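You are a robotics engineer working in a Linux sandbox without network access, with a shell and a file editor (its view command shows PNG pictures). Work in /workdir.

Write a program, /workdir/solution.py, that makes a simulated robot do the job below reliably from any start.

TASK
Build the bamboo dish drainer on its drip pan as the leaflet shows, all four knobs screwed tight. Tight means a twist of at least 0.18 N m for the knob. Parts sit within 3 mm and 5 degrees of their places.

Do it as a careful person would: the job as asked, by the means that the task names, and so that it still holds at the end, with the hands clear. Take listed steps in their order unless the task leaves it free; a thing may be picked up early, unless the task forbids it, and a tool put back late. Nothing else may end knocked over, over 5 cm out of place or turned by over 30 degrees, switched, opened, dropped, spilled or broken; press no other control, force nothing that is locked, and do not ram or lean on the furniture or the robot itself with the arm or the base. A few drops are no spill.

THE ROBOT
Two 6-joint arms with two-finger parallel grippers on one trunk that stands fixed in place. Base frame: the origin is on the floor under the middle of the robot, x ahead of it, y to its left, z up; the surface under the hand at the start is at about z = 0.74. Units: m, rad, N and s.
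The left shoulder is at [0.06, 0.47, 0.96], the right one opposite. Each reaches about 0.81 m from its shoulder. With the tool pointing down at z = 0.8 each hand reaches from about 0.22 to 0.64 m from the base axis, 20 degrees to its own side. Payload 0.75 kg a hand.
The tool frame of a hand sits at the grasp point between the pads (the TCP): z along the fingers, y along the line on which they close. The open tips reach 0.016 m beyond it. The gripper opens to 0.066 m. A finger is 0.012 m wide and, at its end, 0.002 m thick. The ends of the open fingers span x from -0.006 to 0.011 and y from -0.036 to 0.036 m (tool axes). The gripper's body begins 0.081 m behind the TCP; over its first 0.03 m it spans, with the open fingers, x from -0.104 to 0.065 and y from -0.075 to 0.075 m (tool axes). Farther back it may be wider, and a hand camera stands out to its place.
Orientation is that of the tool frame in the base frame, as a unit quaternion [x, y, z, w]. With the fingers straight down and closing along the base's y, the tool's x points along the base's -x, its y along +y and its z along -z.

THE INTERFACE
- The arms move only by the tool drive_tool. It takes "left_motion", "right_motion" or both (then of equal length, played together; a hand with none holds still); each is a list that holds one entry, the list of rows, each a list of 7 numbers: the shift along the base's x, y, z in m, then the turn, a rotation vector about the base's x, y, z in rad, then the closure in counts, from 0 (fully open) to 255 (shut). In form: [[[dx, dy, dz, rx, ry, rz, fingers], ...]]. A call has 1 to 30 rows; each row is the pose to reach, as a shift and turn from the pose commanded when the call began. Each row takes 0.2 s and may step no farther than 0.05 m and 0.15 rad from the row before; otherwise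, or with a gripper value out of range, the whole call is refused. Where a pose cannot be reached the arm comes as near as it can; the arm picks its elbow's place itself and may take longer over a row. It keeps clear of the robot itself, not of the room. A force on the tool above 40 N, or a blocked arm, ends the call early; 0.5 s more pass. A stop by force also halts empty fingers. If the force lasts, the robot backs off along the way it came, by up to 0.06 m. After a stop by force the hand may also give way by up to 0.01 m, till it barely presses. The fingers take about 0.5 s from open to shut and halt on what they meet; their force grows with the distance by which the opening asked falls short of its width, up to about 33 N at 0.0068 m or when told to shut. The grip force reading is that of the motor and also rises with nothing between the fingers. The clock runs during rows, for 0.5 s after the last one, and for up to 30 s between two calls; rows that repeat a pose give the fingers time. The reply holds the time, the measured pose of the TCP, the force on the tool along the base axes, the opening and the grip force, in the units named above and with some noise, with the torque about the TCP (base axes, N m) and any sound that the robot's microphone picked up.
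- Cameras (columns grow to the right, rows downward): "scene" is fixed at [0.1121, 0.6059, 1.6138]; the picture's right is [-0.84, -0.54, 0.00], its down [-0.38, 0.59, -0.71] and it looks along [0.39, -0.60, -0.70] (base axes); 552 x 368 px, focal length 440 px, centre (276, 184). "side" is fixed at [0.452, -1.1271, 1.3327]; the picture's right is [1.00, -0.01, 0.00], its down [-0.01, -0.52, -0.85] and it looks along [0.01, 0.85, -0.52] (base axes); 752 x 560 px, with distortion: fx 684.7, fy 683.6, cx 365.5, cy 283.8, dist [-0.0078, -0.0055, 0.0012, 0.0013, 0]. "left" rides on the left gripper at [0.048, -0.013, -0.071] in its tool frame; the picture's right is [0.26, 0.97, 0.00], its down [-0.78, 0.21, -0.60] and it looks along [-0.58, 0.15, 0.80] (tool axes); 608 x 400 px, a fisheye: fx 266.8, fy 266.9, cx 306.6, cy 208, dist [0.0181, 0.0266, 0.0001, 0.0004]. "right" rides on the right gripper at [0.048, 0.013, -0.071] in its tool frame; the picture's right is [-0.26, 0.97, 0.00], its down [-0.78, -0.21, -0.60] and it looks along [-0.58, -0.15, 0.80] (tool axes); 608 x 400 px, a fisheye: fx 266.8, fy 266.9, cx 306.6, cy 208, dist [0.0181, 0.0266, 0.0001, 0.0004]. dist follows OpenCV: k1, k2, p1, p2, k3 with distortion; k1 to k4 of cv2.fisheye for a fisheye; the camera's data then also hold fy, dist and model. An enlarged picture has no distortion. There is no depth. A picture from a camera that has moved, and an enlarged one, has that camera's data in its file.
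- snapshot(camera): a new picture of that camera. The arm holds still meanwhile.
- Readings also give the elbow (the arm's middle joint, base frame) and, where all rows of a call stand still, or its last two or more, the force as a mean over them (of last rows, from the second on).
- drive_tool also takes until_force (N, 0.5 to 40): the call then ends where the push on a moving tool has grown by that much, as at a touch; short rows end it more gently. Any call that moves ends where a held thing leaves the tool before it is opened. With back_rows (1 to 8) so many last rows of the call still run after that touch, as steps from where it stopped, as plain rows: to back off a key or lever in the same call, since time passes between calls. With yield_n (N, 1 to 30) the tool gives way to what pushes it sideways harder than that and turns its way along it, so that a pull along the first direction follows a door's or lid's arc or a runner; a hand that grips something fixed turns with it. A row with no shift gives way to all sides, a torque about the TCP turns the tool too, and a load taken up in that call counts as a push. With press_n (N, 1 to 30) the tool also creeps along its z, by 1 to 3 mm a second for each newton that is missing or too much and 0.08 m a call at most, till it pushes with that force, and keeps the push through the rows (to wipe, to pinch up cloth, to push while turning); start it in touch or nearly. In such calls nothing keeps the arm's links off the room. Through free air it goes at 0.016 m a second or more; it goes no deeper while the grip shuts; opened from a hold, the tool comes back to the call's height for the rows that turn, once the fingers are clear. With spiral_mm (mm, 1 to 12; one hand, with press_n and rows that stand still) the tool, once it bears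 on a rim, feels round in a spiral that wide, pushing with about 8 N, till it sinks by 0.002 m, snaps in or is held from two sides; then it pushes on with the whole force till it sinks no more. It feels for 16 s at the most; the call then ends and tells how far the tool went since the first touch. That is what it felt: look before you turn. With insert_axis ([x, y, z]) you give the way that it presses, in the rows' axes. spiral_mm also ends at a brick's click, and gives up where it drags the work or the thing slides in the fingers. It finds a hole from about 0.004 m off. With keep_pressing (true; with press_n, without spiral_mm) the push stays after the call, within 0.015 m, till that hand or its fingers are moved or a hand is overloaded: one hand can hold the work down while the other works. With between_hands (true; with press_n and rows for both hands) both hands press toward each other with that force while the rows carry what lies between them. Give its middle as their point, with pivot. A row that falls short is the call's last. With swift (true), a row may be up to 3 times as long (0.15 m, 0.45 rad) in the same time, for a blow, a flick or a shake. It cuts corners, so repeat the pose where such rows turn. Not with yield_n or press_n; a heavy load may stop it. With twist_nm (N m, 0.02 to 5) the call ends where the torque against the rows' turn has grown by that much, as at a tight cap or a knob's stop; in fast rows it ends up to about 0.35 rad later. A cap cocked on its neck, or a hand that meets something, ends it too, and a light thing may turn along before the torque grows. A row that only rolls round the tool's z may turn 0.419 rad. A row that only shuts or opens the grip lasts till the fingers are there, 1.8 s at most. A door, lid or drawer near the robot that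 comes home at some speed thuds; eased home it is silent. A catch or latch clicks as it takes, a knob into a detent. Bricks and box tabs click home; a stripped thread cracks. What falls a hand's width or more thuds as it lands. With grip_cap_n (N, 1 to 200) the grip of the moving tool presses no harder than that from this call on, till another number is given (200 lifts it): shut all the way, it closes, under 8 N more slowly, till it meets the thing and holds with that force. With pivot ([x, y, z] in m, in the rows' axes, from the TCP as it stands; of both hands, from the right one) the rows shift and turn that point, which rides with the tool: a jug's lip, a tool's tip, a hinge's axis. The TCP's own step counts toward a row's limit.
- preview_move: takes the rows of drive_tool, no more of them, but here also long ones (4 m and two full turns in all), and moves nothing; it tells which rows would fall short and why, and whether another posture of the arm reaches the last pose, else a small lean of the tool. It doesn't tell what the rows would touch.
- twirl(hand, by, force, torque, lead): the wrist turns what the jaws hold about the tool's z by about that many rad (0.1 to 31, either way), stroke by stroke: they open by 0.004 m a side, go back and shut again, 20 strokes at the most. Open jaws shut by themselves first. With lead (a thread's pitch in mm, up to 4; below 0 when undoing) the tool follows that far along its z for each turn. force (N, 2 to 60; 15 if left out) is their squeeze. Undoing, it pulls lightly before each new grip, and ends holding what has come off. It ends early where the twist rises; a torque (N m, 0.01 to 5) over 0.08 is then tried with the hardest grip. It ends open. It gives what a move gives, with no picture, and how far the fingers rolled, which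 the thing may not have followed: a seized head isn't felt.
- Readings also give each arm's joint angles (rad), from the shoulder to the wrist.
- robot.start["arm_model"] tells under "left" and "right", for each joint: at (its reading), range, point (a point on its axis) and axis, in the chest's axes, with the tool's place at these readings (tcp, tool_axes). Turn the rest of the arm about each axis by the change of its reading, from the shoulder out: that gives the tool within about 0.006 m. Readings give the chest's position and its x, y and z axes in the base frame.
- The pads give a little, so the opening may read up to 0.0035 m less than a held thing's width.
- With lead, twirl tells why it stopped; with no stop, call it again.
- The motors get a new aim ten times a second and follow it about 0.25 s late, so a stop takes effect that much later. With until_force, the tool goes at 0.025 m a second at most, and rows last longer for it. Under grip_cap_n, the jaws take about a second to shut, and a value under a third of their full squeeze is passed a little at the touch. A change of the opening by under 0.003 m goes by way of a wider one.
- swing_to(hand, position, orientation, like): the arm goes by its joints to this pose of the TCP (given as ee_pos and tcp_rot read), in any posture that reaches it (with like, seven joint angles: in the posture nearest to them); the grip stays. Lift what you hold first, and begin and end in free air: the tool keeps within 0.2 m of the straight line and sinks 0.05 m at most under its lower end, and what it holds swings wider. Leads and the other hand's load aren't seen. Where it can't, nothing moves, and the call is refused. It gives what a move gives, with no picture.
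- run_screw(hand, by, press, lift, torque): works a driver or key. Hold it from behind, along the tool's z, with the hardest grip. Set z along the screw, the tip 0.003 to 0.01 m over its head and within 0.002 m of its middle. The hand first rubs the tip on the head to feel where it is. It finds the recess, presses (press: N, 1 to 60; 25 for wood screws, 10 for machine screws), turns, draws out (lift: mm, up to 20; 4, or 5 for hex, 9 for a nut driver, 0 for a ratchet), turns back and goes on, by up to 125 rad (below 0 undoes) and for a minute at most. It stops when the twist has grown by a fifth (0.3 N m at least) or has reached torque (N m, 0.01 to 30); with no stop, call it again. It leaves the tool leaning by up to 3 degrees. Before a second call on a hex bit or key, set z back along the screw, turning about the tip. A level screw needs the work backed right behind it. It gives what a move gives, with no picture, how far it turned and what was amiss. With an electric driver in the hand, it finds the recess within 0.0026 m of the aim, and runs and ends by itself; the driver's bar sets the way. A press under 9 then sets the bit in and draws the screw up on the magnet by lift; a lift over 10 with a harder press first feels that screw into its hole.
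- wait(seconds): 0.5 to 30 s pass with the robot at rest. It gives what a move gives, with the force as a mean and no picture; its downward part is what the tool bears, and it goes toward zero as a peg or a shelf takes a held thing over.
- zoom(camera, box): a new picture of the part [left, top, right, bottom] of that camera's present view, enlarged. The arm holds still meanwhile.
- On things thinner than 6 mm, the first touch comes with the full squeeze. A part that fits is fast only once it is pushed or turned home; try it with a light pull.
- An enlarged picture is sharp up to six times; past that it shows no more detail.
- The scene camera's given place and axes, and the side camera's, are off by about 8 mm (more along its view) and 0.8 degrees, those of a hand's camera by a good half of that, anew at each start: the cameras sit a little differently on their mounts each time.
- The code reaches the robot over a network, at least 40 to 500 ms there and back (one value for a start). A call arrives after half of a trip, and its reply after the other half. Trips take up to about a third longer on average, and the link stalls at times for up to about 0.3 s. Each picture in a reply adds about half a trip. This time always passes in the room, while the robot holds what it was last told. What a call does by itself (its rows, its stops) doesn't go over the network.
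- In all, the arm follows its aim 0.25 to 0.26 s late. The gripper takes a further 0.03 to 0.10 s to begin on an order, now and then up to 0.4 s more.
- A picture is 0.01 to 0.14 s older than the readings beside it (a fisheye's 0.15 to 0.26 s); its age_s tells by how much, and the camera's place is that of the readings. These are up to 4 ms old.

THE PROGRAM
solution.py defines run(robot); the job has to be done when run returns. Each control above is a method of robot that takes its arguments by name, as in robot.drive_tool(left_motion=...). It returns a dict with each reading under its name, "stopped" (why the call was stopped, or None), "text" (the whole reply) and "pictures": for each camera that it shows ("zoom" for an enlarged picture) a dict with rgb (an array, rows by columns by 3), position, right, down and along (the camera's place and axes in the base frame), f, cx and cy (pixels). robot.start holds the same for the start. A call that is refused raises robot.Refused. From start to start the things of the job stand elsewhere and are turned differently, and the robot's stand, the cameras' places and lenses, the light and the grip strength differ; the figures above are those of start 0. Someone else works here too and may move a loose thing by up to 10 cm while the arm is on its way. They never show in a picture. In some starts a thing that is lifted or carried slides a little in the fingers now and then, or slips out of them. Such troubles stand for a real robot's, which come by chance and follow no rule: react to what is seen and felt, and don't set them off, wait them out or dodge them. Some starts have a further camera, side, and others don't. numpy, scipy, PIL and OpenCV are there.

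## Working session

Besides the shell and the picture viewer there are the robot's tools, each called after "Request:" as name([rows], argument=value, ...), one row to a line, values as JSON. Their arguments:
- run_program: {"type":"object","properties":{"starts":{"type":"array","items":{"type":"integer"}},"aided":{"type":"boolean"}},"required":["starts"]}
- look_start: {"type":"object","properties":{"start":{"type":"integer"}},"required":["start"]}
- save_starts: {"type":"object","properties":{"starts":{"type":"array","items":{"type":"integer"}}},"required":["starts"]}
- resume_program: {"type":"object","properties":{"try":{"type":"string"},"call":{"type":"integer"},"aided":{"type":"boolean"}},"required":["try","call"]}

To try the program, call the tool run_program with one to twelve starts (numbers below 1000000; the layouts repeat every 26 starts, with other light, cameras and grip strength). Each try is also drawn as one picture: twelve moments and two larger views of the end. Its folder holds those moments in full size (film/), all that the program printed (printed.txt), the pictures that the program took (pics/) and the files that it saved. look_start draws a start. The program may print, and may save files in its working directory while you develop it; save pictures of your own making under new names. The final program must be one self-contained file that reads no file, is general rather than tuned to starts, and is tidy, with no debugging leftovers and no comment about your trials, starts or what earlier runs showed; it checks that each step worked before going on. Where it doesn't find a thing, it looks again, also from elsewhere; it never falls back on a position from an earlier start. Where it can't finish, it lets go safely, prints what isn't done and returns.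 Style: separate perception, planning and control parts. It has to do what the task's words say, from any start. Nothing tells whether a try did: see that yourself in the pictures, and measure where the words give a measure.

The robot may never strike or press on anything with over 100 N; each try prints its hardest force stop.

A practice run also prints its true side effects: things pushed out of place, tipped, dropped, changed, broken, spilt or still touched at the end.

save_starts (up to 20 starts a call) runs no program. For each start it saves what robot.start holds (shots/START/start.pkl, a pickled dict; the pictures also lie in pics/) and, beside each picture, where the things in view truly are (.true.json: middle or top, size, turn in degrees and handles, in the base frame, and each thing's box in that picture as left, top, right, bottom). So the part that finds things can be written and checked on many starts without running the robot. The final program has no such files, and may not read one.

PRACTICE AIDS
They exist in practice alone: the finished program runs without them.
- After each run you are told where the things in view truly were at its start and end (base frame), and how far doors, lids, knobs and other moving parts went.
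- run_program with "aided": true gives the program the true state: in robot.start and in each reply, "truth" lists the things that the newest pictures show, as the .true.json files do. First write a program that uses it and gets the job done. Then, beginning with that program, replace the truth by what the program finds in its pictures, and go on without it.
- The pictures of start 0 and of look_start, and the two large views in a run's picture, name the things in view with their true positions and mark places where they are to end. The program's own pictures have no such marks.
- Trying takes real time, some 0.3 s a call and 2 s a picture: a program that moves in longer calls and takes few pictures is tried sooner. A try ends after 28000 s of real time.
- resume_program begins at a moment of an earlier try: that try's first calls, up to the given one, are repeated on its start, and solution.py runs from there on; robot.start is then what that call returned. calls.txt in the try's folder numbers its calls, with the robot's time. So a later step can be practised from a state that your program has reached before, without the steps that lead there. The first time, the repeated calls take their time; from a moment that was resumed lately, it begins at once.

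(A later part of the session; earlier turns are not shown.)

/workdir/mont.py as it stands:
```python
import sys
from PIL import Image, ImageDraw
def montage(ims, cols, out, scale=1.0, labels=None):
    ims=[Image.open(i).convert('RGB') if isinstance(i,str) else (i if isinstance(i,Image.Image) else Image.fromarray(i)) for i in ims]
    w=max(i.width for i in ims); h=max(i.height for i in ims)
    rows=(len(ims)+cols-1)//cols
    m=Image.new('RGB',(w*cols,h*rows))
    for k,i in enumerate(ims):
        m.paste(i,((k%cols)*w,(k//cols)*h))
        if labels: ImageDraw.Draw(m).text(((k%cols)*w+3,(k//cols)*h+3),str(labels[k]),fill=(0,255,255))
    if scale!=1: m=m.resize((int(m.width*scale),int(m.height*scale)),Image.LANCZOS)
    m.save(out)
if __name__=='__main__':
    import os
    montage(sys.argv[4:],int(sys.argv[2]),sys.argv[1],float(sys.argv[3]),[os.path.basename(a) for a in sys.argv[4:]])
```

View /workdir/pics/m1.png

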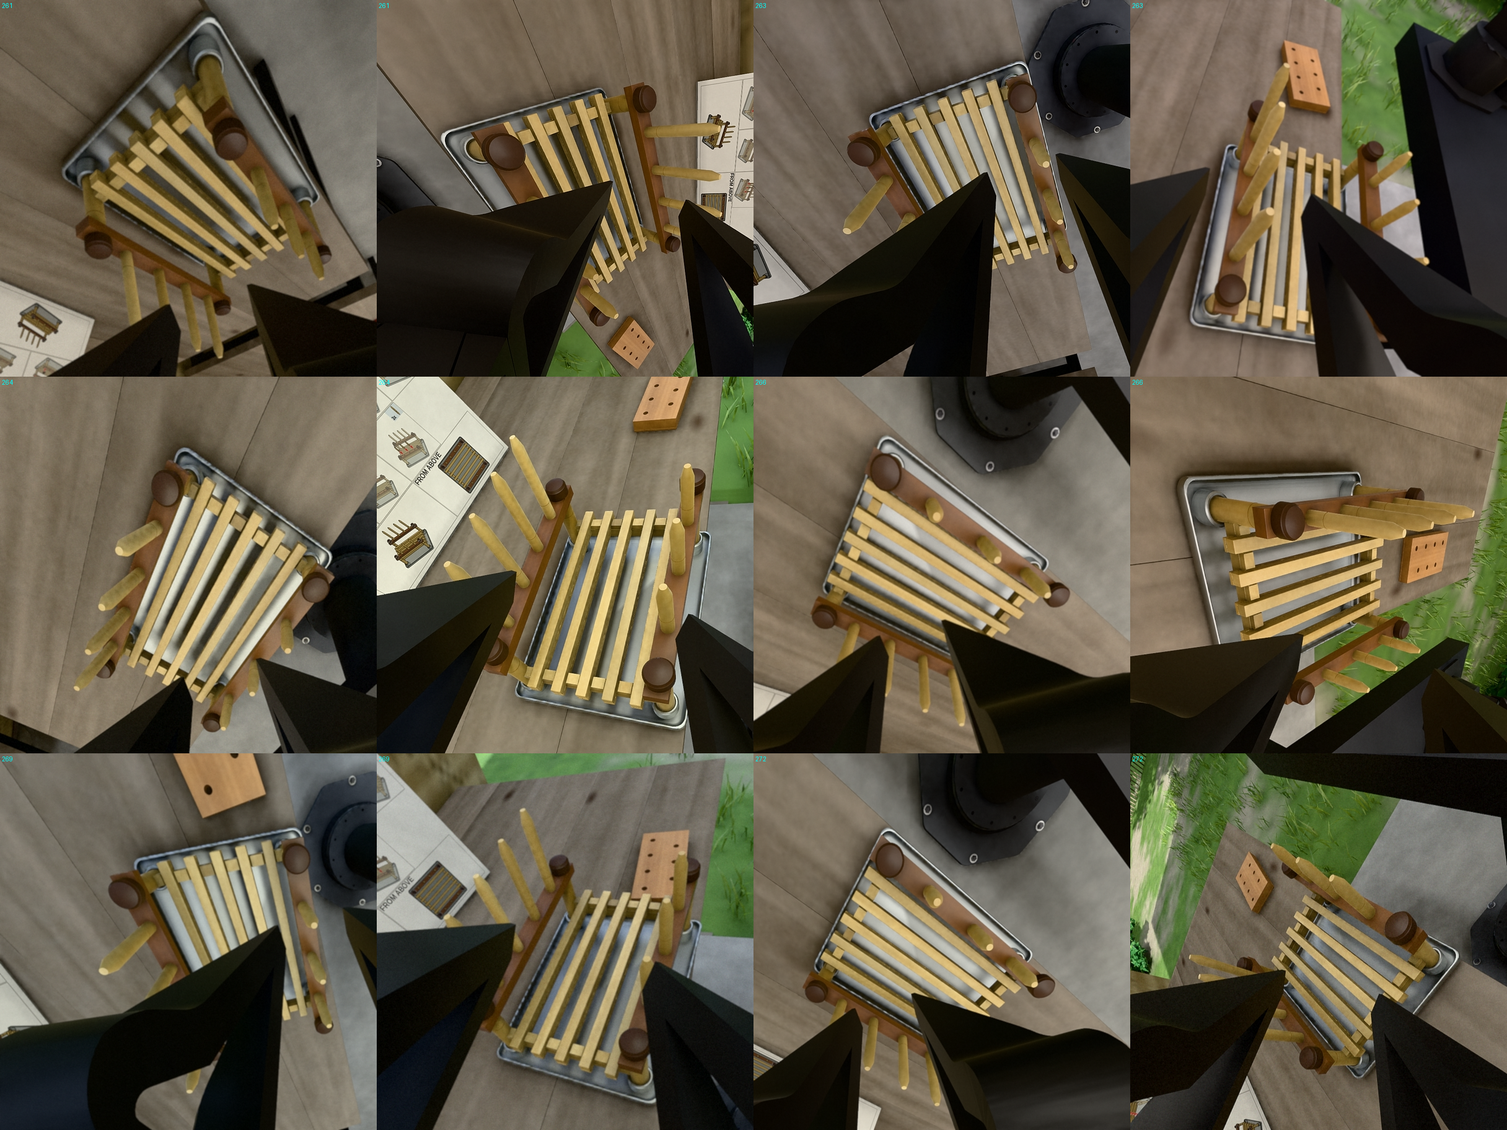

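View /workdir/pics/m2.png

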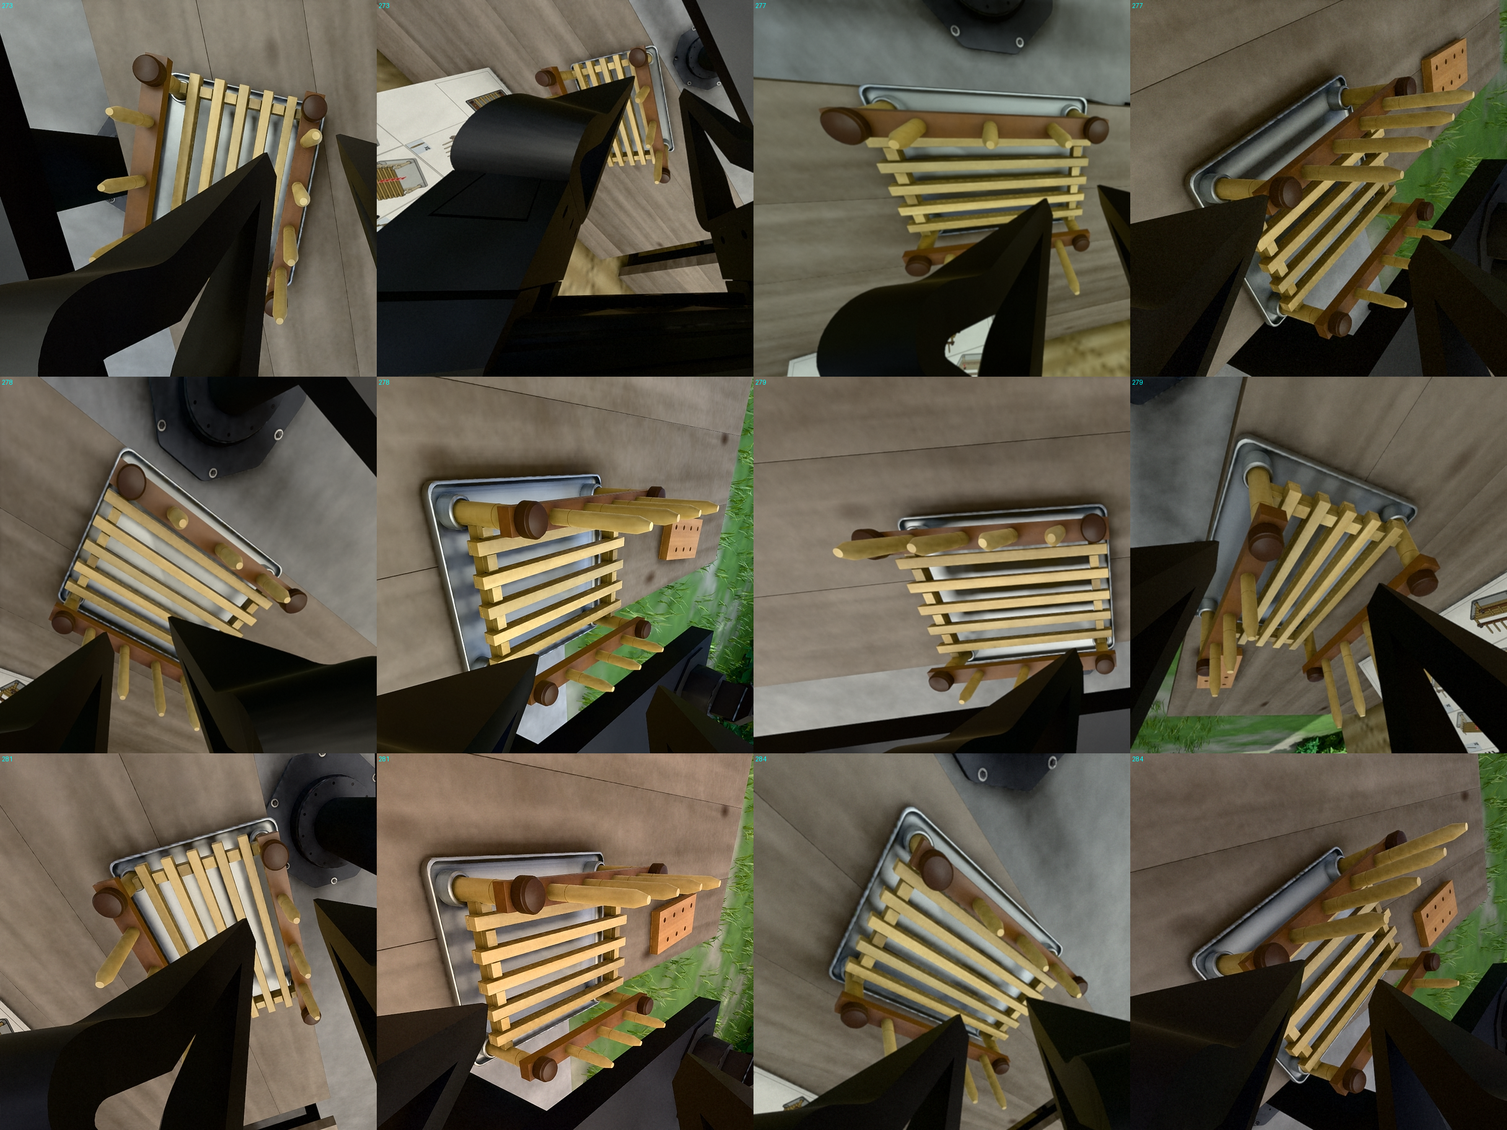

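View /workdir/runs/042_start273/film.png

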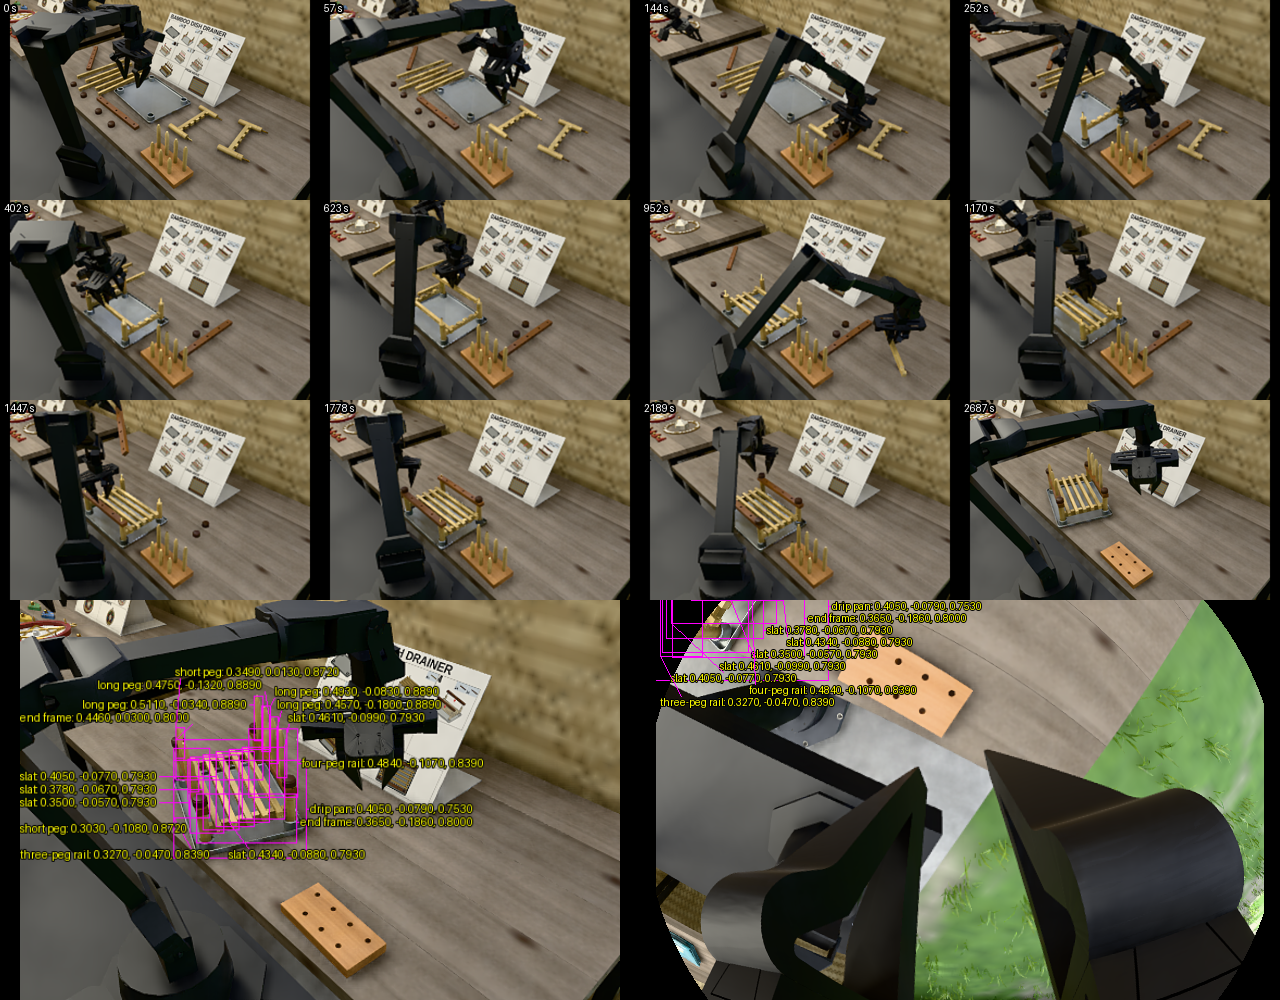

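```bash
cd /workdir && cat pattern.py; cat sheet.py; head -5 runs/042_start273/calls.txt | cut -c1-250; python3 pattern.py runs/042_start273 | cut -c1-400 | head -60
```

```text
import sys
d='runs/'+sys.argv[1];o='';t0=0
for l in open(d+'/calls.txt'):
    w=l.split();n=int(w[0]);t=float(w[1])
    if n%100==1: o+='\n%4d '%n
    o+='.' if w[3]=='zoom' else str(min(int(t-t0),9));t0=t
print(o)
import sys,glob,os
from mont import montage
from PIL import Image
d='runs/'+sys.argv[1];lo,hi,cols=map(int,sys.argv[2:5])
zs=[int(l.split()[0]) for l in open(d+'/calls.txt') if 'zoom' in l]
fs=sorted(glob.glob(d+'/pics/*_zoom.png'),key=lambda f:int(os.path.basename(f).split('_')[0]))
S=1560//cols;sel=[(n,f) for n,f in zip(zs,fs) if lo<=n<=hi]
montage([Image.open(f).convert('RGB').resize((S,S),Image.LANCZOS) for n,f in sel],cols,'pics/m1.png',1,[n for n,f in sel])
1 3.7 s drive_tool
2 8.8 s drive_tool
3 9.4 s zoom
4 11.8 s drive_tool
5 12.4 s zoomTraceback (most recent call last):
  File "/workdir/pattern.py", line 3, in <module>
    for l in open(d+'/calls.txt'):
             ~~~~^^^^^^^^^^^^^^^^
FileNotFoundError: [Errno 2] No such file or directory: 'runs/runs/042_start273/calls.txt'
```

```bash
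cd /workdir && for s in 273 278 284; do echo == $s; python3 pattern.py 042_start$s; done; grep -v -E "drive_tool$|zoom$" runs/042_start273/calls.txt | head -30
```

```text
== 273

   1 35.2.2.4.3.2.2.5.33.2.2.3.2.2.2.4.9.11113.1111.7.111114.1111.8.111173.1111.36.111411114..9.1111711..
 101 12..1111111..11..6.11111474..14..22132.3.643..13..2111111111..31..53..3.111111733..271..5111111111..
 201 2151116.1111.3.5.4.1111732..14..11111..11..72.1111732..1423..211113713..181.1111.2.3.6.111122..24..1
 301 11111111..11..74.111113733..13..111111..11..4.11111111342..11..1111111..21..6.7.1111112714..11111164
 401 ..12..111111111..25..1111111..15..111111..15..1111111..15..111111..115.11111111.6.1111453..14..11111
 501 ..171..111111111..171..111111..171..11111111..171..111111..1112..16..111111..171..111111..171..11111
 601 1..171..111111..271..1111111..11663..111111414..111111133.11111.5.5.9.1111153..111111111363..15..111
 701 1111111..16..21111111..21..714..4.11111444..13..111111111..21..3.111111733..16..411111111..21..22..4
 801 .11111123..13..1111111..54.1.154.154.11154.154.1154.2173.1193.2183.11162.1111111111111111111..72.111
 901 1734..12..111111..52.1.164.154.1154.1164.2154.11154.2173.1152.11111111111111..2.111134..23..111111..
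1001 63.1.164.1164.1164.1154.1154.1164.1173.1142.11111111111111111111..4.11114.1111.461.11111165..14..111
1101 1111111..53.1.154.11154.1154.1111154.1164.11154.2173.1142.111211111111111111111111..24..72.11131113.
1201 .3.111242..13..1111111..11..4.11112454..14..11111..11..72.111254..13..1111111111..21..4.111233..13..
1301 2111111..11..24..5.111232..12..411111..11..3.1111262..13..1111111111..11..6.111243..13..1111111..21.
1401 .24..44
== 278

   1 35.2.2.3.3.2.2.5.33.2.2.2.2.2.2.4.9.41.2.4.4.9.1111161.3111.9.11115.3111.9.111116.1111.7.1111124.111
 101 1.6.1111111123.11111.6.1111124.1111.32.1111411111161..9.1111114.1111.53.1111111111112..9.1111612..14
 201 ..1111111..11..4.11113.1111.4.1111453..14..26..1111111111..11..23..4.111151..12..1111111111..11..6.1
 301 11162..34..11111111111..11..4.11111114..16..1111111111..11..4.11111142..13..1111111111..11..2..3..6.
 401 111111115..23..111111111..171..11111111..25..11111111111..170..1111111..163..21111..111..261..11111.
 501 .36..111111111..16..11111..36..2111111111..15..111111111..114.11111.3.3.4.5.11111444..12..1111111..1
 601 1..1..3..21..73.11111111111112..5.52.3.4.5.4.2111111155..363..111111111..21..5.111153..16..25..11111
 701 111..15..34..111111111..14..3115..15..34..11111111..11..35..4.11111111323..13..111111111..42.1.164.1
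 801 74.11164.1154.1164.11174.11193.1152.11111111111..6.1111132..14..11111111..362.1.174.1164.164.11164.1
 901 64.1164.1193.1162.11111111111111..3.1111111152..164..11111111111..472.1.111164.164.11164.164.112111.
1001 1.1164.1111164.111172.1152.111111111111111111..3.111111602..13..111111..52.1.11164.131.1111111111111
1101 11111111111112.11164.111164.1153.1111111111111111111111111112.1154.1164.1173.1111152.111111111111111
1201 1111..32..561.11111111113..4.11111254..16..11111..11..5.111243..14..1111111111..11..4.111245..14..11
1301 11111..11..5.111112353..12..111111..21..45..4.1112353..12..13..2111111111..21..6.11112363..14..16..1
1401 1111..11..72.1112363..14..1111111111..11..22..32
== 284

   1 25.2.2.4.3.2.2.5.35.2.2.3.2.2.2.5.9.111113.3111.4.1111111132.4.6.3.7.1111111172.1111.36.111111411111
 101 3..9.11111112723..16..1111111..36..21111111..21..5.11114726..1111121113..34..21111111111..31..23..5.
 201 11111142..23..1111111111..11..4.11111112743..13..11111..11..72.1112733..13..2111111111..11..72.11111
 301 732..13..11111111..11..5.111111433..2111112..23..111111111..21..34..4.11117..171..111111111..21..82.
 401 1111113734..21111111112..13..21111111111..21..32..3.1111711..12..11111111111..472.1.1164.1165.1164.2
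 501 1164.11164.11164.1173.111162.11211111111111..4.111114.2111.462.1111724..16..111111..572.1.164.11164.
 601 1174.2175.264.21173.2193.21173.2182.2112111111111111..4.1111133.2111.43.1111124..13..111111..52.1.11
 701 164.1164.11164.21164.1164.111173.11173.21173.1152.111111111..7.111111.1111.372.11131111113..75.11111
 801 1113..3.1111152..22..111111111..51.1.11164.1164.164.11164.1164.11164.11173.1152.11111111111111111111
 901 1..53..6.111232..15..1111111111..21..4.2112443..15..11111111111..15..1111111..21..6.1112353..15..111
1001 1111111..11..8.11125.1121.3.21112353..2111142..14..111111..21..54..71.111233..16..1111111..11..4.111
1101 1253..12..1111111111..21..4.1112343..14..1111111..21..32..42
```

```bash
cd /workdir && wc -l src/*.py && cat src/k_*.py 2>/dev/null | head -5; ls src dev | head -100
```

```text
   161 src/a_geometry.py
   113 src/b_kit.py
   113 src/c_kinematics.py
   966 src/d_perception.py
   156 src/e_space.py
   527 src/f_grasps.py
   210 src/g_control.py
   163 src/h_workshop.py
   324 src/i_handling.py
   174 src/j_job.py
  2907 total
dev:
__pycache__
ba1.py
ba2.py
base.py
c1.py
c2.py
c3.py
c4.py
c5.py
cal
chroma.py
col1.py
d1.py
d2.py
d3.py
d4.py
dims.pkl
drift.py
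e1.py
ed.py
exp.py
fing.py
h1.py
h2.py
hand1.py
harness.py
k1.py
k2.py
k3.py
k4.py
kin1.py
kin2.py
kin3.py
lib.py
m2.py
m3.py
maps
mk.sh
mock.out
mock.py
o1.py
p0.py
p1.py
p2.py
p3.py
p4.py
p5.py
p6.py
plot.py
r1.py
r2.py
r3.py
r4.py
r5.py
s1.py
s2.py
s3.py
script_plain.py
sift1.py
sim.py
solution_036.py
solution_042.py
t1.py
t2.py
t3.py
t4.py
times.txt
tools.py
tw.py
vis.py
w1.py
y1.py

src:
a_geometry.py
b_kit.py
c_kinematics.py
d_perception.py
e_space.py
f_grasps.py
g_control.py
h_workshop.py
i_handling.py
j_job.py
```

```bash
cd /workdir && python3 sheet.py 042_start273 365 640 7
```

```text
(no output)
```

View /workdir/pics/m1.png

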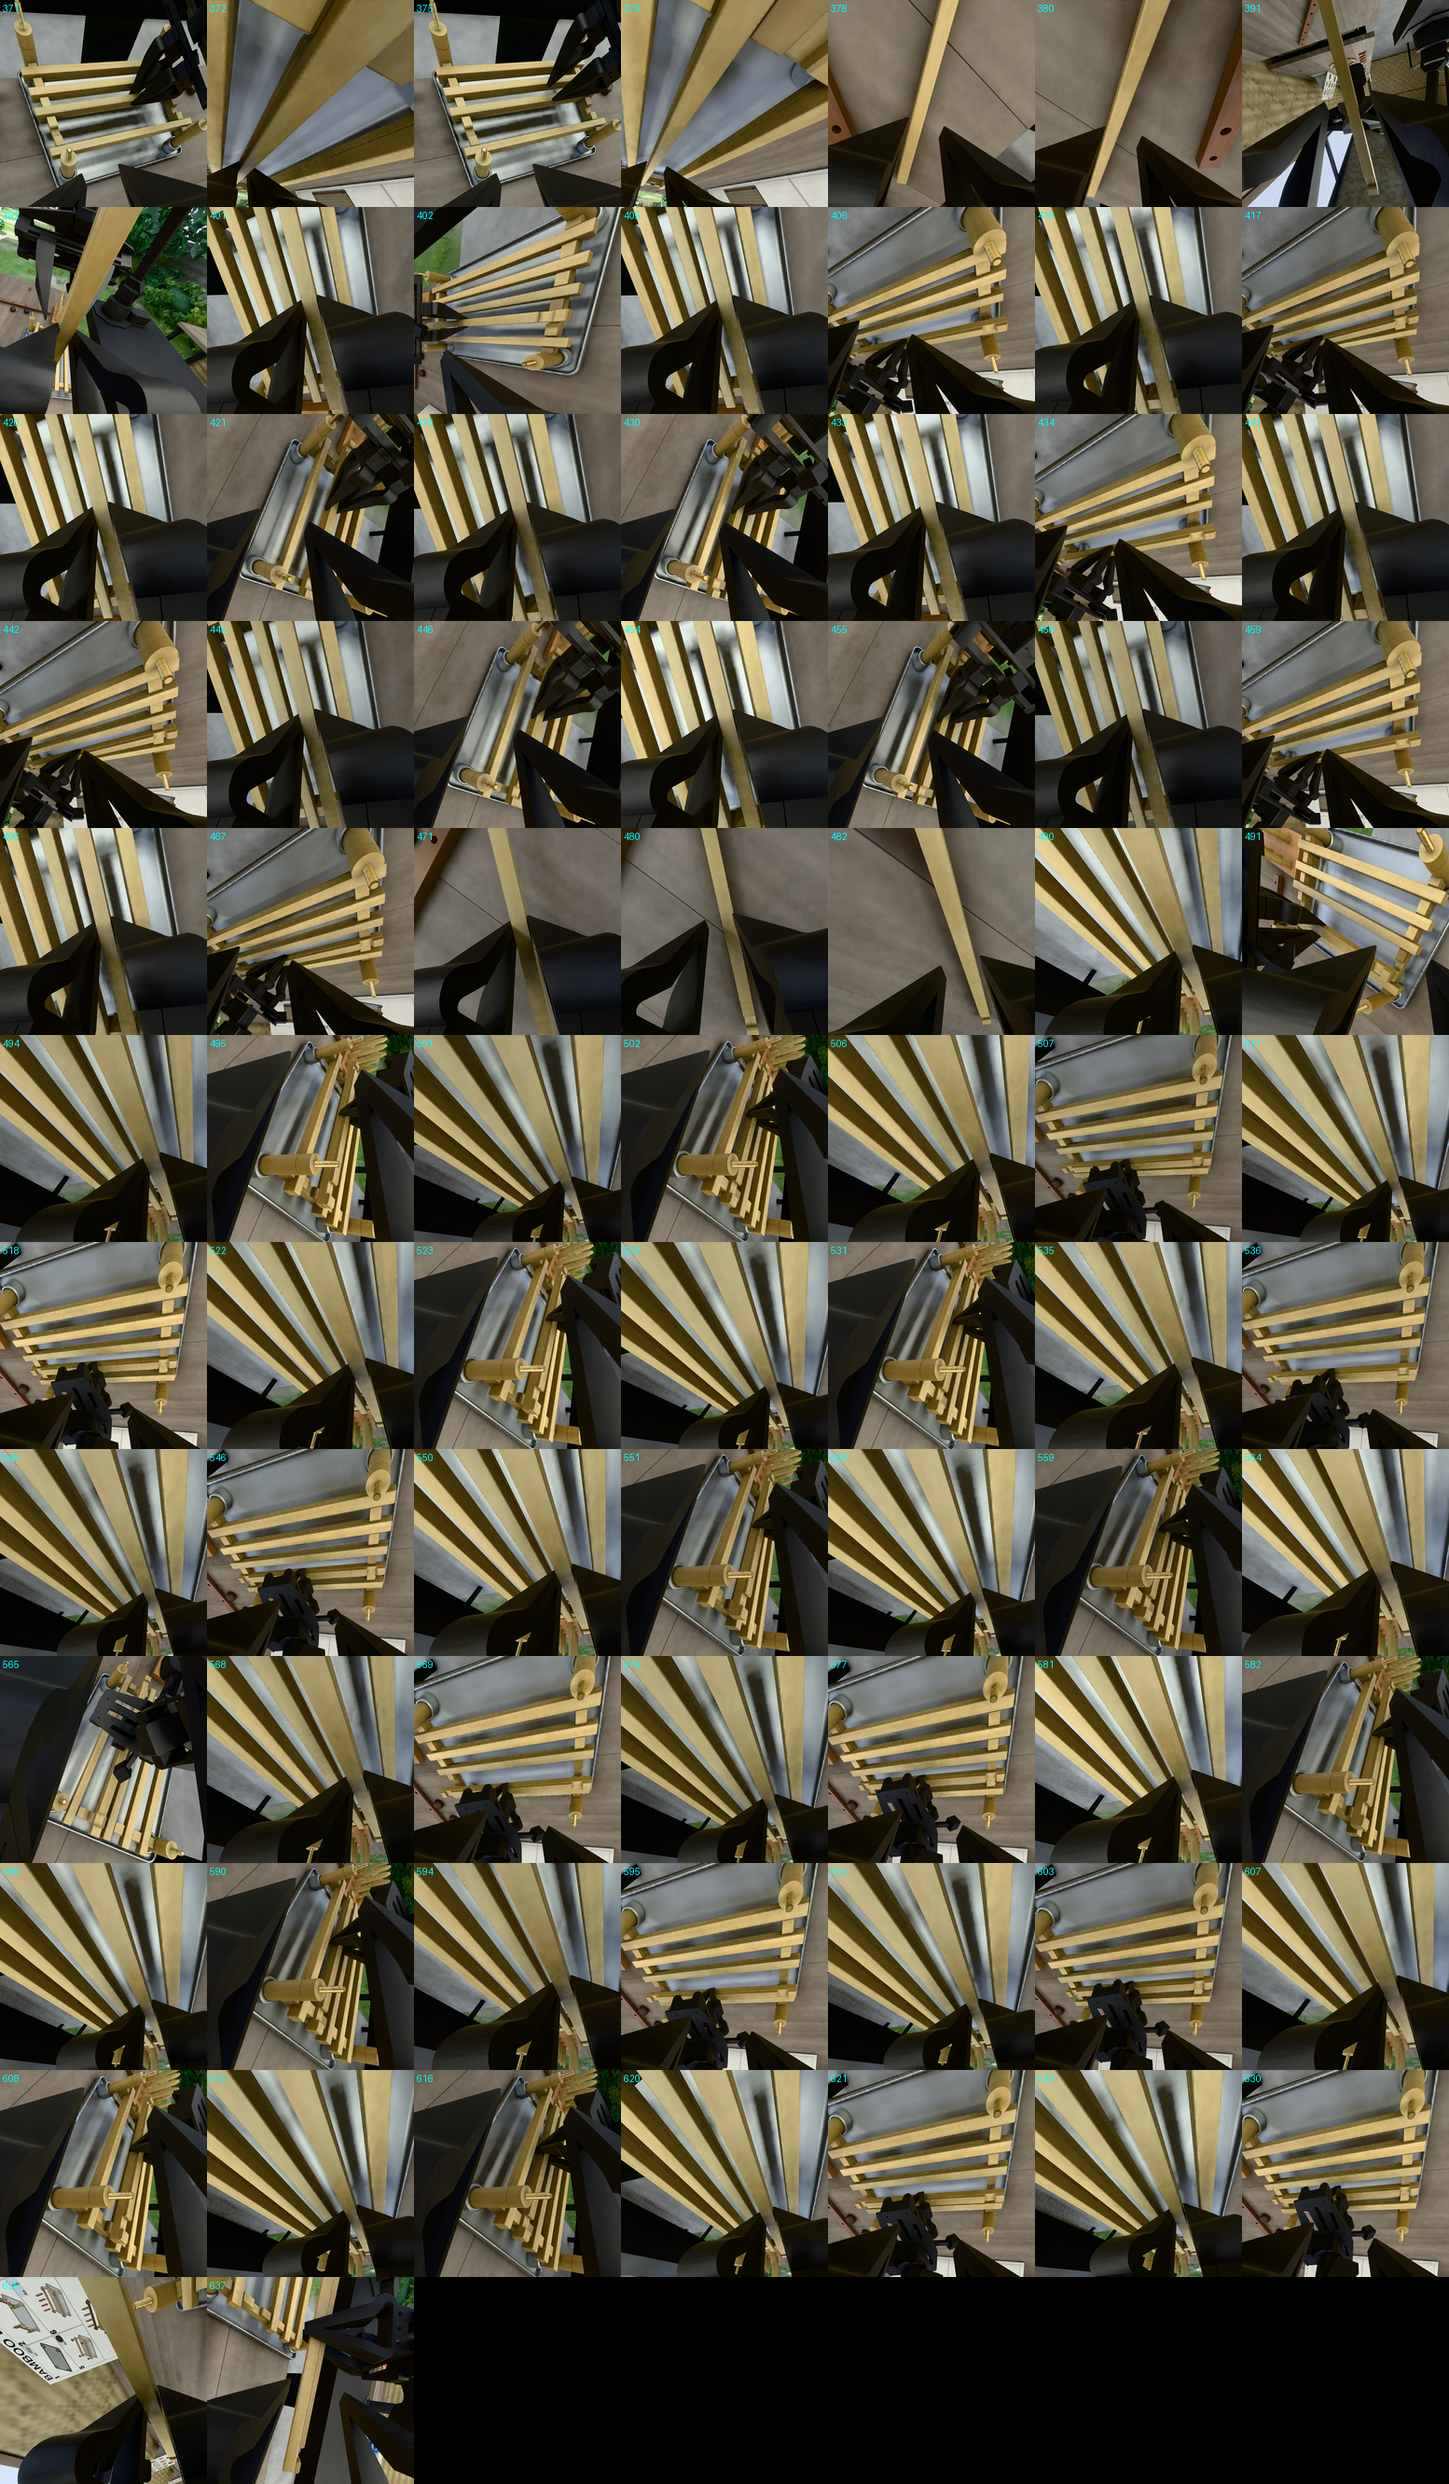

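```bash
cd /workdir && cat src/i_handling.py
```

```text
# ======================================================================================
# Control: handling parts
# ======================================================================================

# How far a part may shift and turn in the fingers (in the tool's axes), when it is let go, and a knob on its stud.
SLIPPING = np.array([0.003, 0.0005, 0.003, 0.01, 0.06, 0.03])
SETTLING = np.r_[[0.0015] * 3, [0.02] * 3]
ON_STUD = np.array([3e-4, 3e-4, 0.001, 0.01, 0.01, 0])
# Twists in N m at which a knob has met the rail, is safely past the 0.18 N m asked for, and needs no more.
SNUG, TIGHT, AMPLE = 0.13, 0.22, 0.28
# With a narrower gap the fingers have no proper hold of a knob.
KNOB_GAP = 0.023


class Handler(Workshop):
    """Picks parts up, passes them on, puts them down and fits them."""

    def expect(self, evidence, part):
        if pooled([evidence[each] for each in self.scene.group(part)]).refutes:
            self.scene.lose(part)
            raise Setback(f"the {part} is not where it was")

    def close_on(self, arm, part, hold):
        arm.settle(part.pose() @ hold.tool)
        arm.grip(0)
        TRACE("note", "closed", arm.linkage.gap, hold.width)
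        if not -0.0045 < arm.linkage.gap - hold.width < 0.002:
            arm.grip(max(hold.width, arm.linkage.gap) + OPENING)
            if part.root().parent is None:
                self.scene.lose(part.root())
            raise Setback(f"the fingers missed the {part}")

    def take_hold(self, part, hold):
        arm = self.arm_of(hold.linkage)
        arm.set_gap(hold.width + OPENING)
        self.approach(arm, part.pose() @ hold.tool, APPROACH)
        planned = part.pose() @ hold.tool
        self.scene.loosen(part.root(), lying(0.002, 0.01))
        evidence = self.look([arm], bounds(part), part.root())
        self.expect(evidence, part.root())
        self.expect(evidence, part)
        if part.parent is None and part.kind in GRASPS and evidence[part].merit < 0.42 and part.mishaps < 2:
            self.scene.lose(part)
            raise Setback(f"the {part} doesn't look as it should")
        if length(difference(part.pose() @ hold.tool, planned)[:3]) > 0.008:
            raise Setback(f"the {part} has moved")
        above = shift(0.014 * Z) @ part.pose() @ hold.tool
        arm.glide(above)
        if length((above - arm.linkage.pose())[:2, 3]) > 0.003:
            arm.settle(above, 0.003)
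        self.close_on(arm, part, hold)
        return arm

    def recover(self):
        """After a setback: notes what the hands have lost, frees them from what they shouldn't hold and lifts them clear."""
        for arm in self.arms:
            part = self.held(arm)
            if part:
                arm.grip(0)
                if arm.linkage.gap < 0.004:
                    self.scene.lose(part)
            if not self.held(arm) and arm.closure == 255:
                arm.grip(arm.linkage.gap + OPENING)
            self.withdraw(arm, 0)

    def pick(self, part, hold):
        arm = self.take_hold(part, hold)
        self.scene.put(part, arm.linkage, part.pose(), SETTLING)
        self.withdraw(arm, 0.11 if part.kind in PEGS else APPROACH)

    def let_go(self, arm, part, parent):
        frame = part.pose()
        arm.grip(arm.linkage.gap + OPENING)
        self.scene.put(part, parent, frame, SETTLING)

    def check_load(self, part, arms, points, *others):
        """Looks at how a part sits in the fingers."""
        if part.parent.gap < 0.004:
            raise Setback(f"the {part} has left the fingers")
        return self.look(arms, points, part, *others)

    def check_hold(self, part, arms, points):
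        """Looks whether a part still sits in the fingers as its next move was planned, and returns the evidence for it."""
        planned = part.local
        self.scene.loosen(part, SLIPPING, part.parent.pose())
        evidence = self.check_load(part, arms, points)[part]
        if not evidence.refutes and length(difference(part.local, planned)[3:]) > 0.2:
            raise Setback(f"the {part} has tipped in the fingers")
        return evidence

    def put_down(self, part, frame, is_suspect):
        """A part that has given trouble is suspect of not being the way up that it seemed."""
        arm = self.arm_of(part.parent)
        self.approach(arm, frame @ inverse(part.local), 0.035)
        self.unsettle()
        if self.check_hold(part, [arm], np.vstack([bounds(part), transform(frame, part.kind.bounds)])).refutes:
            return self.shed(part)
        arm.glide(shift(0.005 * Z) @ frame @ inverse(part.local))
        arm.settle(frame @ inverse(part.local), 0.002)
        self.let_go(arm, part, None)
        self.scene.put(part, None, frame, lying(0.003, 0.03))
        self.withdraw(arm)
        self.expect(self.look([arm], bounds(part), part), part)
        if is_suspect:
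            self.examine(arm, part)

    def shed(self, part):
        """Lowers a part until it touches, and lets it go. It then has to be found again."""
        arm = self.arm_of(part.parent)
        arm.send(np.linspace(0, np.r_[(TABLE - bounds(part)[:, 2].min()) * Z, 0, 0, 0], 16)[1:], until_force=12)
        self.let_go(arm, part, None)
        self.scene.lose(part)
        self.withdraw(arm)

    def hand_over(self, part, frame, hold):
        giver, taker = self.arm_of(part.parent), self.arm_of(hold.linkage)
        back = shift(-APPROACH * Z)
        self.park(taker)
        self.approach(giver, frame @ inverse(part.local), 0)
        taker.set_gap(hold.width + 2 * OPENING)
        self.travel(taker, taker.linkage.solve(part.pose() @ hold.tool @ back), False)
        if not self.check_hold(part, self.arms, bounds(part)).confirms:
            raise Setback(f"the {part} can't be made out in the hand")
        taker.glide(part.pose() @ hold.tool)
        self.close_on(taker, part, hold)
        giver.grip(giver.linkage.gap + 2 * OPENING)
        self.scene.put(part, taker.linkage, taker.linkage.pose() @ inverse(hold.tool), SETTLING)
        giver.glide(giver.linkage.pose() @ back)

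    def unsettle(self, part=None):
        """Allows that the rack has moved a little, and a part in the fingers too."""
        self.scene.loosen(self.scene.pan, lying(0.0015, 0.008))
        self.scene.sway(0.015)
        if part:
            self.scene.loosen(part, SLIPPING, part.parent.pose())

    def watch(self, fitting, eyes):
        """Brings the free hand's camera to a fresh side of a seat, clear of the hand that will work there."""
        hand, rack = fitting.part.parent, [fitting.part, *self.scene.group(self.scene.pan)]
        watcher, ahead = self.rig.other(self.arm_of(hand)), [hand.solve(fitting.tool(0))]
        eyes.append(self.go_and_see(watcher, fitting.mates(), rack, eyes[-1:], ahead))

    def sight(self, fitting):
        """Measures a held part against its seat with both cameras; tells whether the result can be relied on."""
        scene, part = self.scene, fitting.part
        TRACE("before", part)
        evidence = self.check_load(part, self.arms, fitting.area(), scene.pan)
        self.expect(evidence, scene.pan)
        rack = pooled([evidence[each] for each in scene.group(scene.pan) if each.kind in (fitting.seat.bearer, *RAILS)])
        doubt = scene.doubt(part, fitting.seat.keys, scene.pan)
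        TRACE("sighted", fitting, doubt)
        if not (rack.confirms and evidence[part].confirms):
            self.unsettle(part)
            return False
        return doubt < 0.001 and (evidence[part].ends > 0.35 or part.kind.is_round)

    def lower(self, fitting, height):
        """Moves a part to a height right above its seat, and returns by how much it stays too high."""
        arm = self.arm_of(fitting.part.parent)
        arm.nudge(height * Z - fitting.offsets().mean(0), fitting.part.pose()[:3, 3])
        TRACE("note", "lowered to", height / MM, fitting.offsets() / MM)
        return fitting.offsets()[:, 2].mean() - height

    def enter(self, fitting):
        """Lines a part up just above its seat and lowers it until it is in or is held up; tells whether it went in.

        A knob that has sunk onto its thread may have caught, and would take the rack along if it were lifted again.
        """
        arm, entry, depth = self.arm_of(fitting.part.parent), fitting.seat.entry, fitting.depth()
        TRACE("save", "lined", fitting)
        arm.glide(fitting.tool(entry + 0.006))
        for height in (0.0045, 0.004, 0.0035, 0.003, 0.003, 0.0025):
            self.lower(fitting, entry + height)
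            if length(fitting.offsets()[:, :2].mean(0)) < 0.0005:
                break
        excess = 0.0
        for height in np.linspace(entry - 0.003, depth - 0.002, int((entry - depth) / 0.007) + 2):
            shortfall = self.lower(fitting, height)
            excess += shortfall
            if shortfall > 0.005:
                break
        if excess > 0.006:
            arm.shift_aim(excess * Z)
        if fitting.part.kind is not KNOB or not fitting.has_entered():
            self.unsettle(fitting.part)
            self.sight(fitting)
        return fitting.has_entered()

    def fit(self, part, seat, frame):
        arm, scene, eyes = self.arm_of(part.parent), self.scene, []
        fitting = Fitting(scene, part, seat, inverse(scene.pan.pose()) @ frame)
        self.approach(arm, fitting.tool(0), seat.entry + 0.02)
        self.unsettle(part)
        self.watch(fitting, eyes)
        self.sight(fitting)
        for _ in range(5):
            if not fitting.is_feasible():
                raise Setback(f"the {part} can't go in as it now sits in the fingers")
            arm.glide(fitting.tool(seat.entry + 0.012))
            self.watch(fitting, eyes)
            if self.sight(fitting) and self.enter(fitting):
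                break
        else:
            raise Setback(f"the {part} doesn't go in")
        self.let_go(arm, part, scene.pan)
        part.seat = seat
        self.withdraw(arm)
        self.check_seat(fitting)

    def check_seat(self, fitting):
        """Looks whether a part sits in its seat, and from fresh sides if it seems not to."""
        scene, part, eyes, is_refuted = self.scene, fitting.part, [], False
        for arm in (None, *self.arms):
            if arm:
                eyes.append(self.go_and_see(arm, fitting.mates(), [part, scene.pan], eyes))
            self.unsettle()
            scene.loosen(part, SETTLING)
            evidence = self.look(self.arms, fitting.area(), scene.pan, part)
            TRACE("note", "seated", part, fitting.offsets() / MM, part.pose()[:2, 2] / MM)
            is_refuted = evidence[part].refutes or (is_refuted and not evidence[part].confirms)
            if fitting.is_home() and not is_refuted:
                return
        self.expect(evidence, scene.pan)
        if not part.tight and not scene.is_built_on(part):
            self.expect(evidence, part)
            part.seat = None
            raise Setback(f"the {part} doesn't sit right")

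    def inspect(self):
        """Looks the whole rack over, and returns the parts that don't seem to sit right."""
        scene, eyes = self.scene, []
        rack = scene.group(scene.pan)
        for arm in self.arms:
            eyes.append(self.go_and_see(arm, np.vstack([bounds(part)[::7] for part in rack]), rack, eyes))
        self.unsettle()
        evidence = self.look(self.arms, np.vstack([bounds(part) for part in rack]), scene.pan)
        self.expect(evidence, scene.pan)
        fittings = [Fitting.of_seated(scene, part) for part in rack if part.seat]
        TRACE("note", "inspected", np.array([abs(fitting.offsets()).max() for fitting in fittings]) / MM)
        for fitting in fittings:
            if evidence[fitting.part].refutes or not fitting.is_home():
                self.check_seat(fitting)
        return [fitting.part for fitting in fittings if not fitting.is_home()]

    def centre_on(self, arm, fitting):
        """Looks at a knob on its stud; the rack is light and shifts a little with each stroke."""
        scene, knob = self.scene, fitting.part
        height = np.clip(fitting.offsets()[0, 2], 0, THREAD * MM)
        scene.put(knob, scene.pan, shift(height * Z) @ fitting.goal(), ON_STUD, seat=fitting.seat)
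        self.unsettle()
        evidence = self.look([arm], fitting.area(), scene.pan)
        self.expect(evidence, scene.pan)
        if evidence[knob].refutes:
            self.withdraw(arm)
            self.check_seat(fitting)
            raise Setback("a knob has shifted")

    @staticmethod
    def tighten(arm):
        """Turns a snug knob on in small steps, and returns the twist that it has borne.

        A weak grip ends this early: the fingers are pushed apart as they begin to ride over the knob's flats.
        """
        arm.grip(0)
        twists, gaps, borne = [0.0, 0.0], [arm.linkage.gap], 0.0
        while len(gaps) <= 22 and borne < AMPLE and gaps[-1] > KNOB_GAP:
            twists.append(arm.roll(0.05))
            gaps.append(arm.linkage.gap)
            borne = max(borne, np.mean(twists[-3:]))
            if borne > TIGHT and gaps[-1] > min(gaps) + 0.00055:
                break
        TRACE("note", "tightened", borne, np.array(twists[2:]) * 100, np.array(gaps) / MM)
        return borne

    def screw(self, knob, linkage):
        """Runs a knob down its thread stroke by stroke, slowly near the rail, and tightens it. The hand winds back above it."""
        arm, fitting = self.arm_of(linkage), Fitting.of_seated(self.scene, knob)
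        wide, snug = 0.052, False
        self.park(self.rig.other(arm))
        arm.set_gap(wide)
        self.approach(arm, screwing_tool(fitting, linkage), 0.02)
        self.centre_on(arm, fitting)
        arm.glide(shift(0.012 * Z) @ screwing_tool(fitting, linkage))
        for _ in range(20):
            self.centre_on(arm, fitting)
            arm.settle(screwing_tool(fitting, linkage, snug), 0.0012)
            if snug:
                twist = self.tighten(arm)
                snug, knob.tight = twist > SNUG, twist > TIGHT
            else:
                stride = 0.3 if fitting.offsets()[0, 2] > 0.002 else 0.1
                snug = arm.stroke(0, JOINT_HIGH[5] - linkage.joints[5], -0.002, stride, 22, twist_nm=SNUG)
            TRACE("note", "stroke", snug, knob.tight, arm.twist, linkage.gap, linkage.joints[5], fitting.offsets() / MM, (linkage.pose()[:3, 3] - fitting.goal()[:3, 3]) / MM)
            if linkage.gap <= KNOB_GAP:
                knob.tight = False
                break
            if knob.tight:
                break
            arm.stroke(wide, JOINT_LOW[5] - linkage.joints[5], 0.02)
        arm.grip(wide)
        self.withdraw(arm)
        self.check_seat(fitting)
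        if not knob.tight:
            raise Setback("a knob hasn't come tight")

    def slide(self, hold, sweep):
        """Pulls the pan through these poses. It can swivel between the fingers, so it is looked for afterwards."""
        scene = self.scene
        self.park(self.arm_of(scene.other(hold.linkage)))
        arm = self.take_hold(scene.pan, hold)
        grasp = inverse(scene.pan.pose()) @ arm.linkage.pose()
        TRACE("save", "slide", (hold, sweep))
        try:
            arm.drag(sweep[1:] @ grasp)
        finally:
            point = arm.linkage.pose()[:3, 3]
            frame = flat_pose(*point[:2], heading(arm.linkage.pose() @ inverse(grasp))) @ shift(-grasp[:3, 3] * (1, 1, 0))
            scene.put(scene.pan, None, frame, lying(0.004, 0.06), shift(point))
            scene.sway(0.02)
        arm.grip(hold.width + OPENING)
        self.withdraw(arm)
        self.go_and_see(self.rig.other(arm), bounds(scene.pan), scene.group(scene.pan))
        self.expect(self.look(self.arms, bounds(scene.pan), scene.pan), scene.pan)
        TRACE("note", "pan off", difference(scene.pan.pose(), sweep[-1]) / MM, "turned", difference(sweep[-1], sweep[0]) / MM)
```

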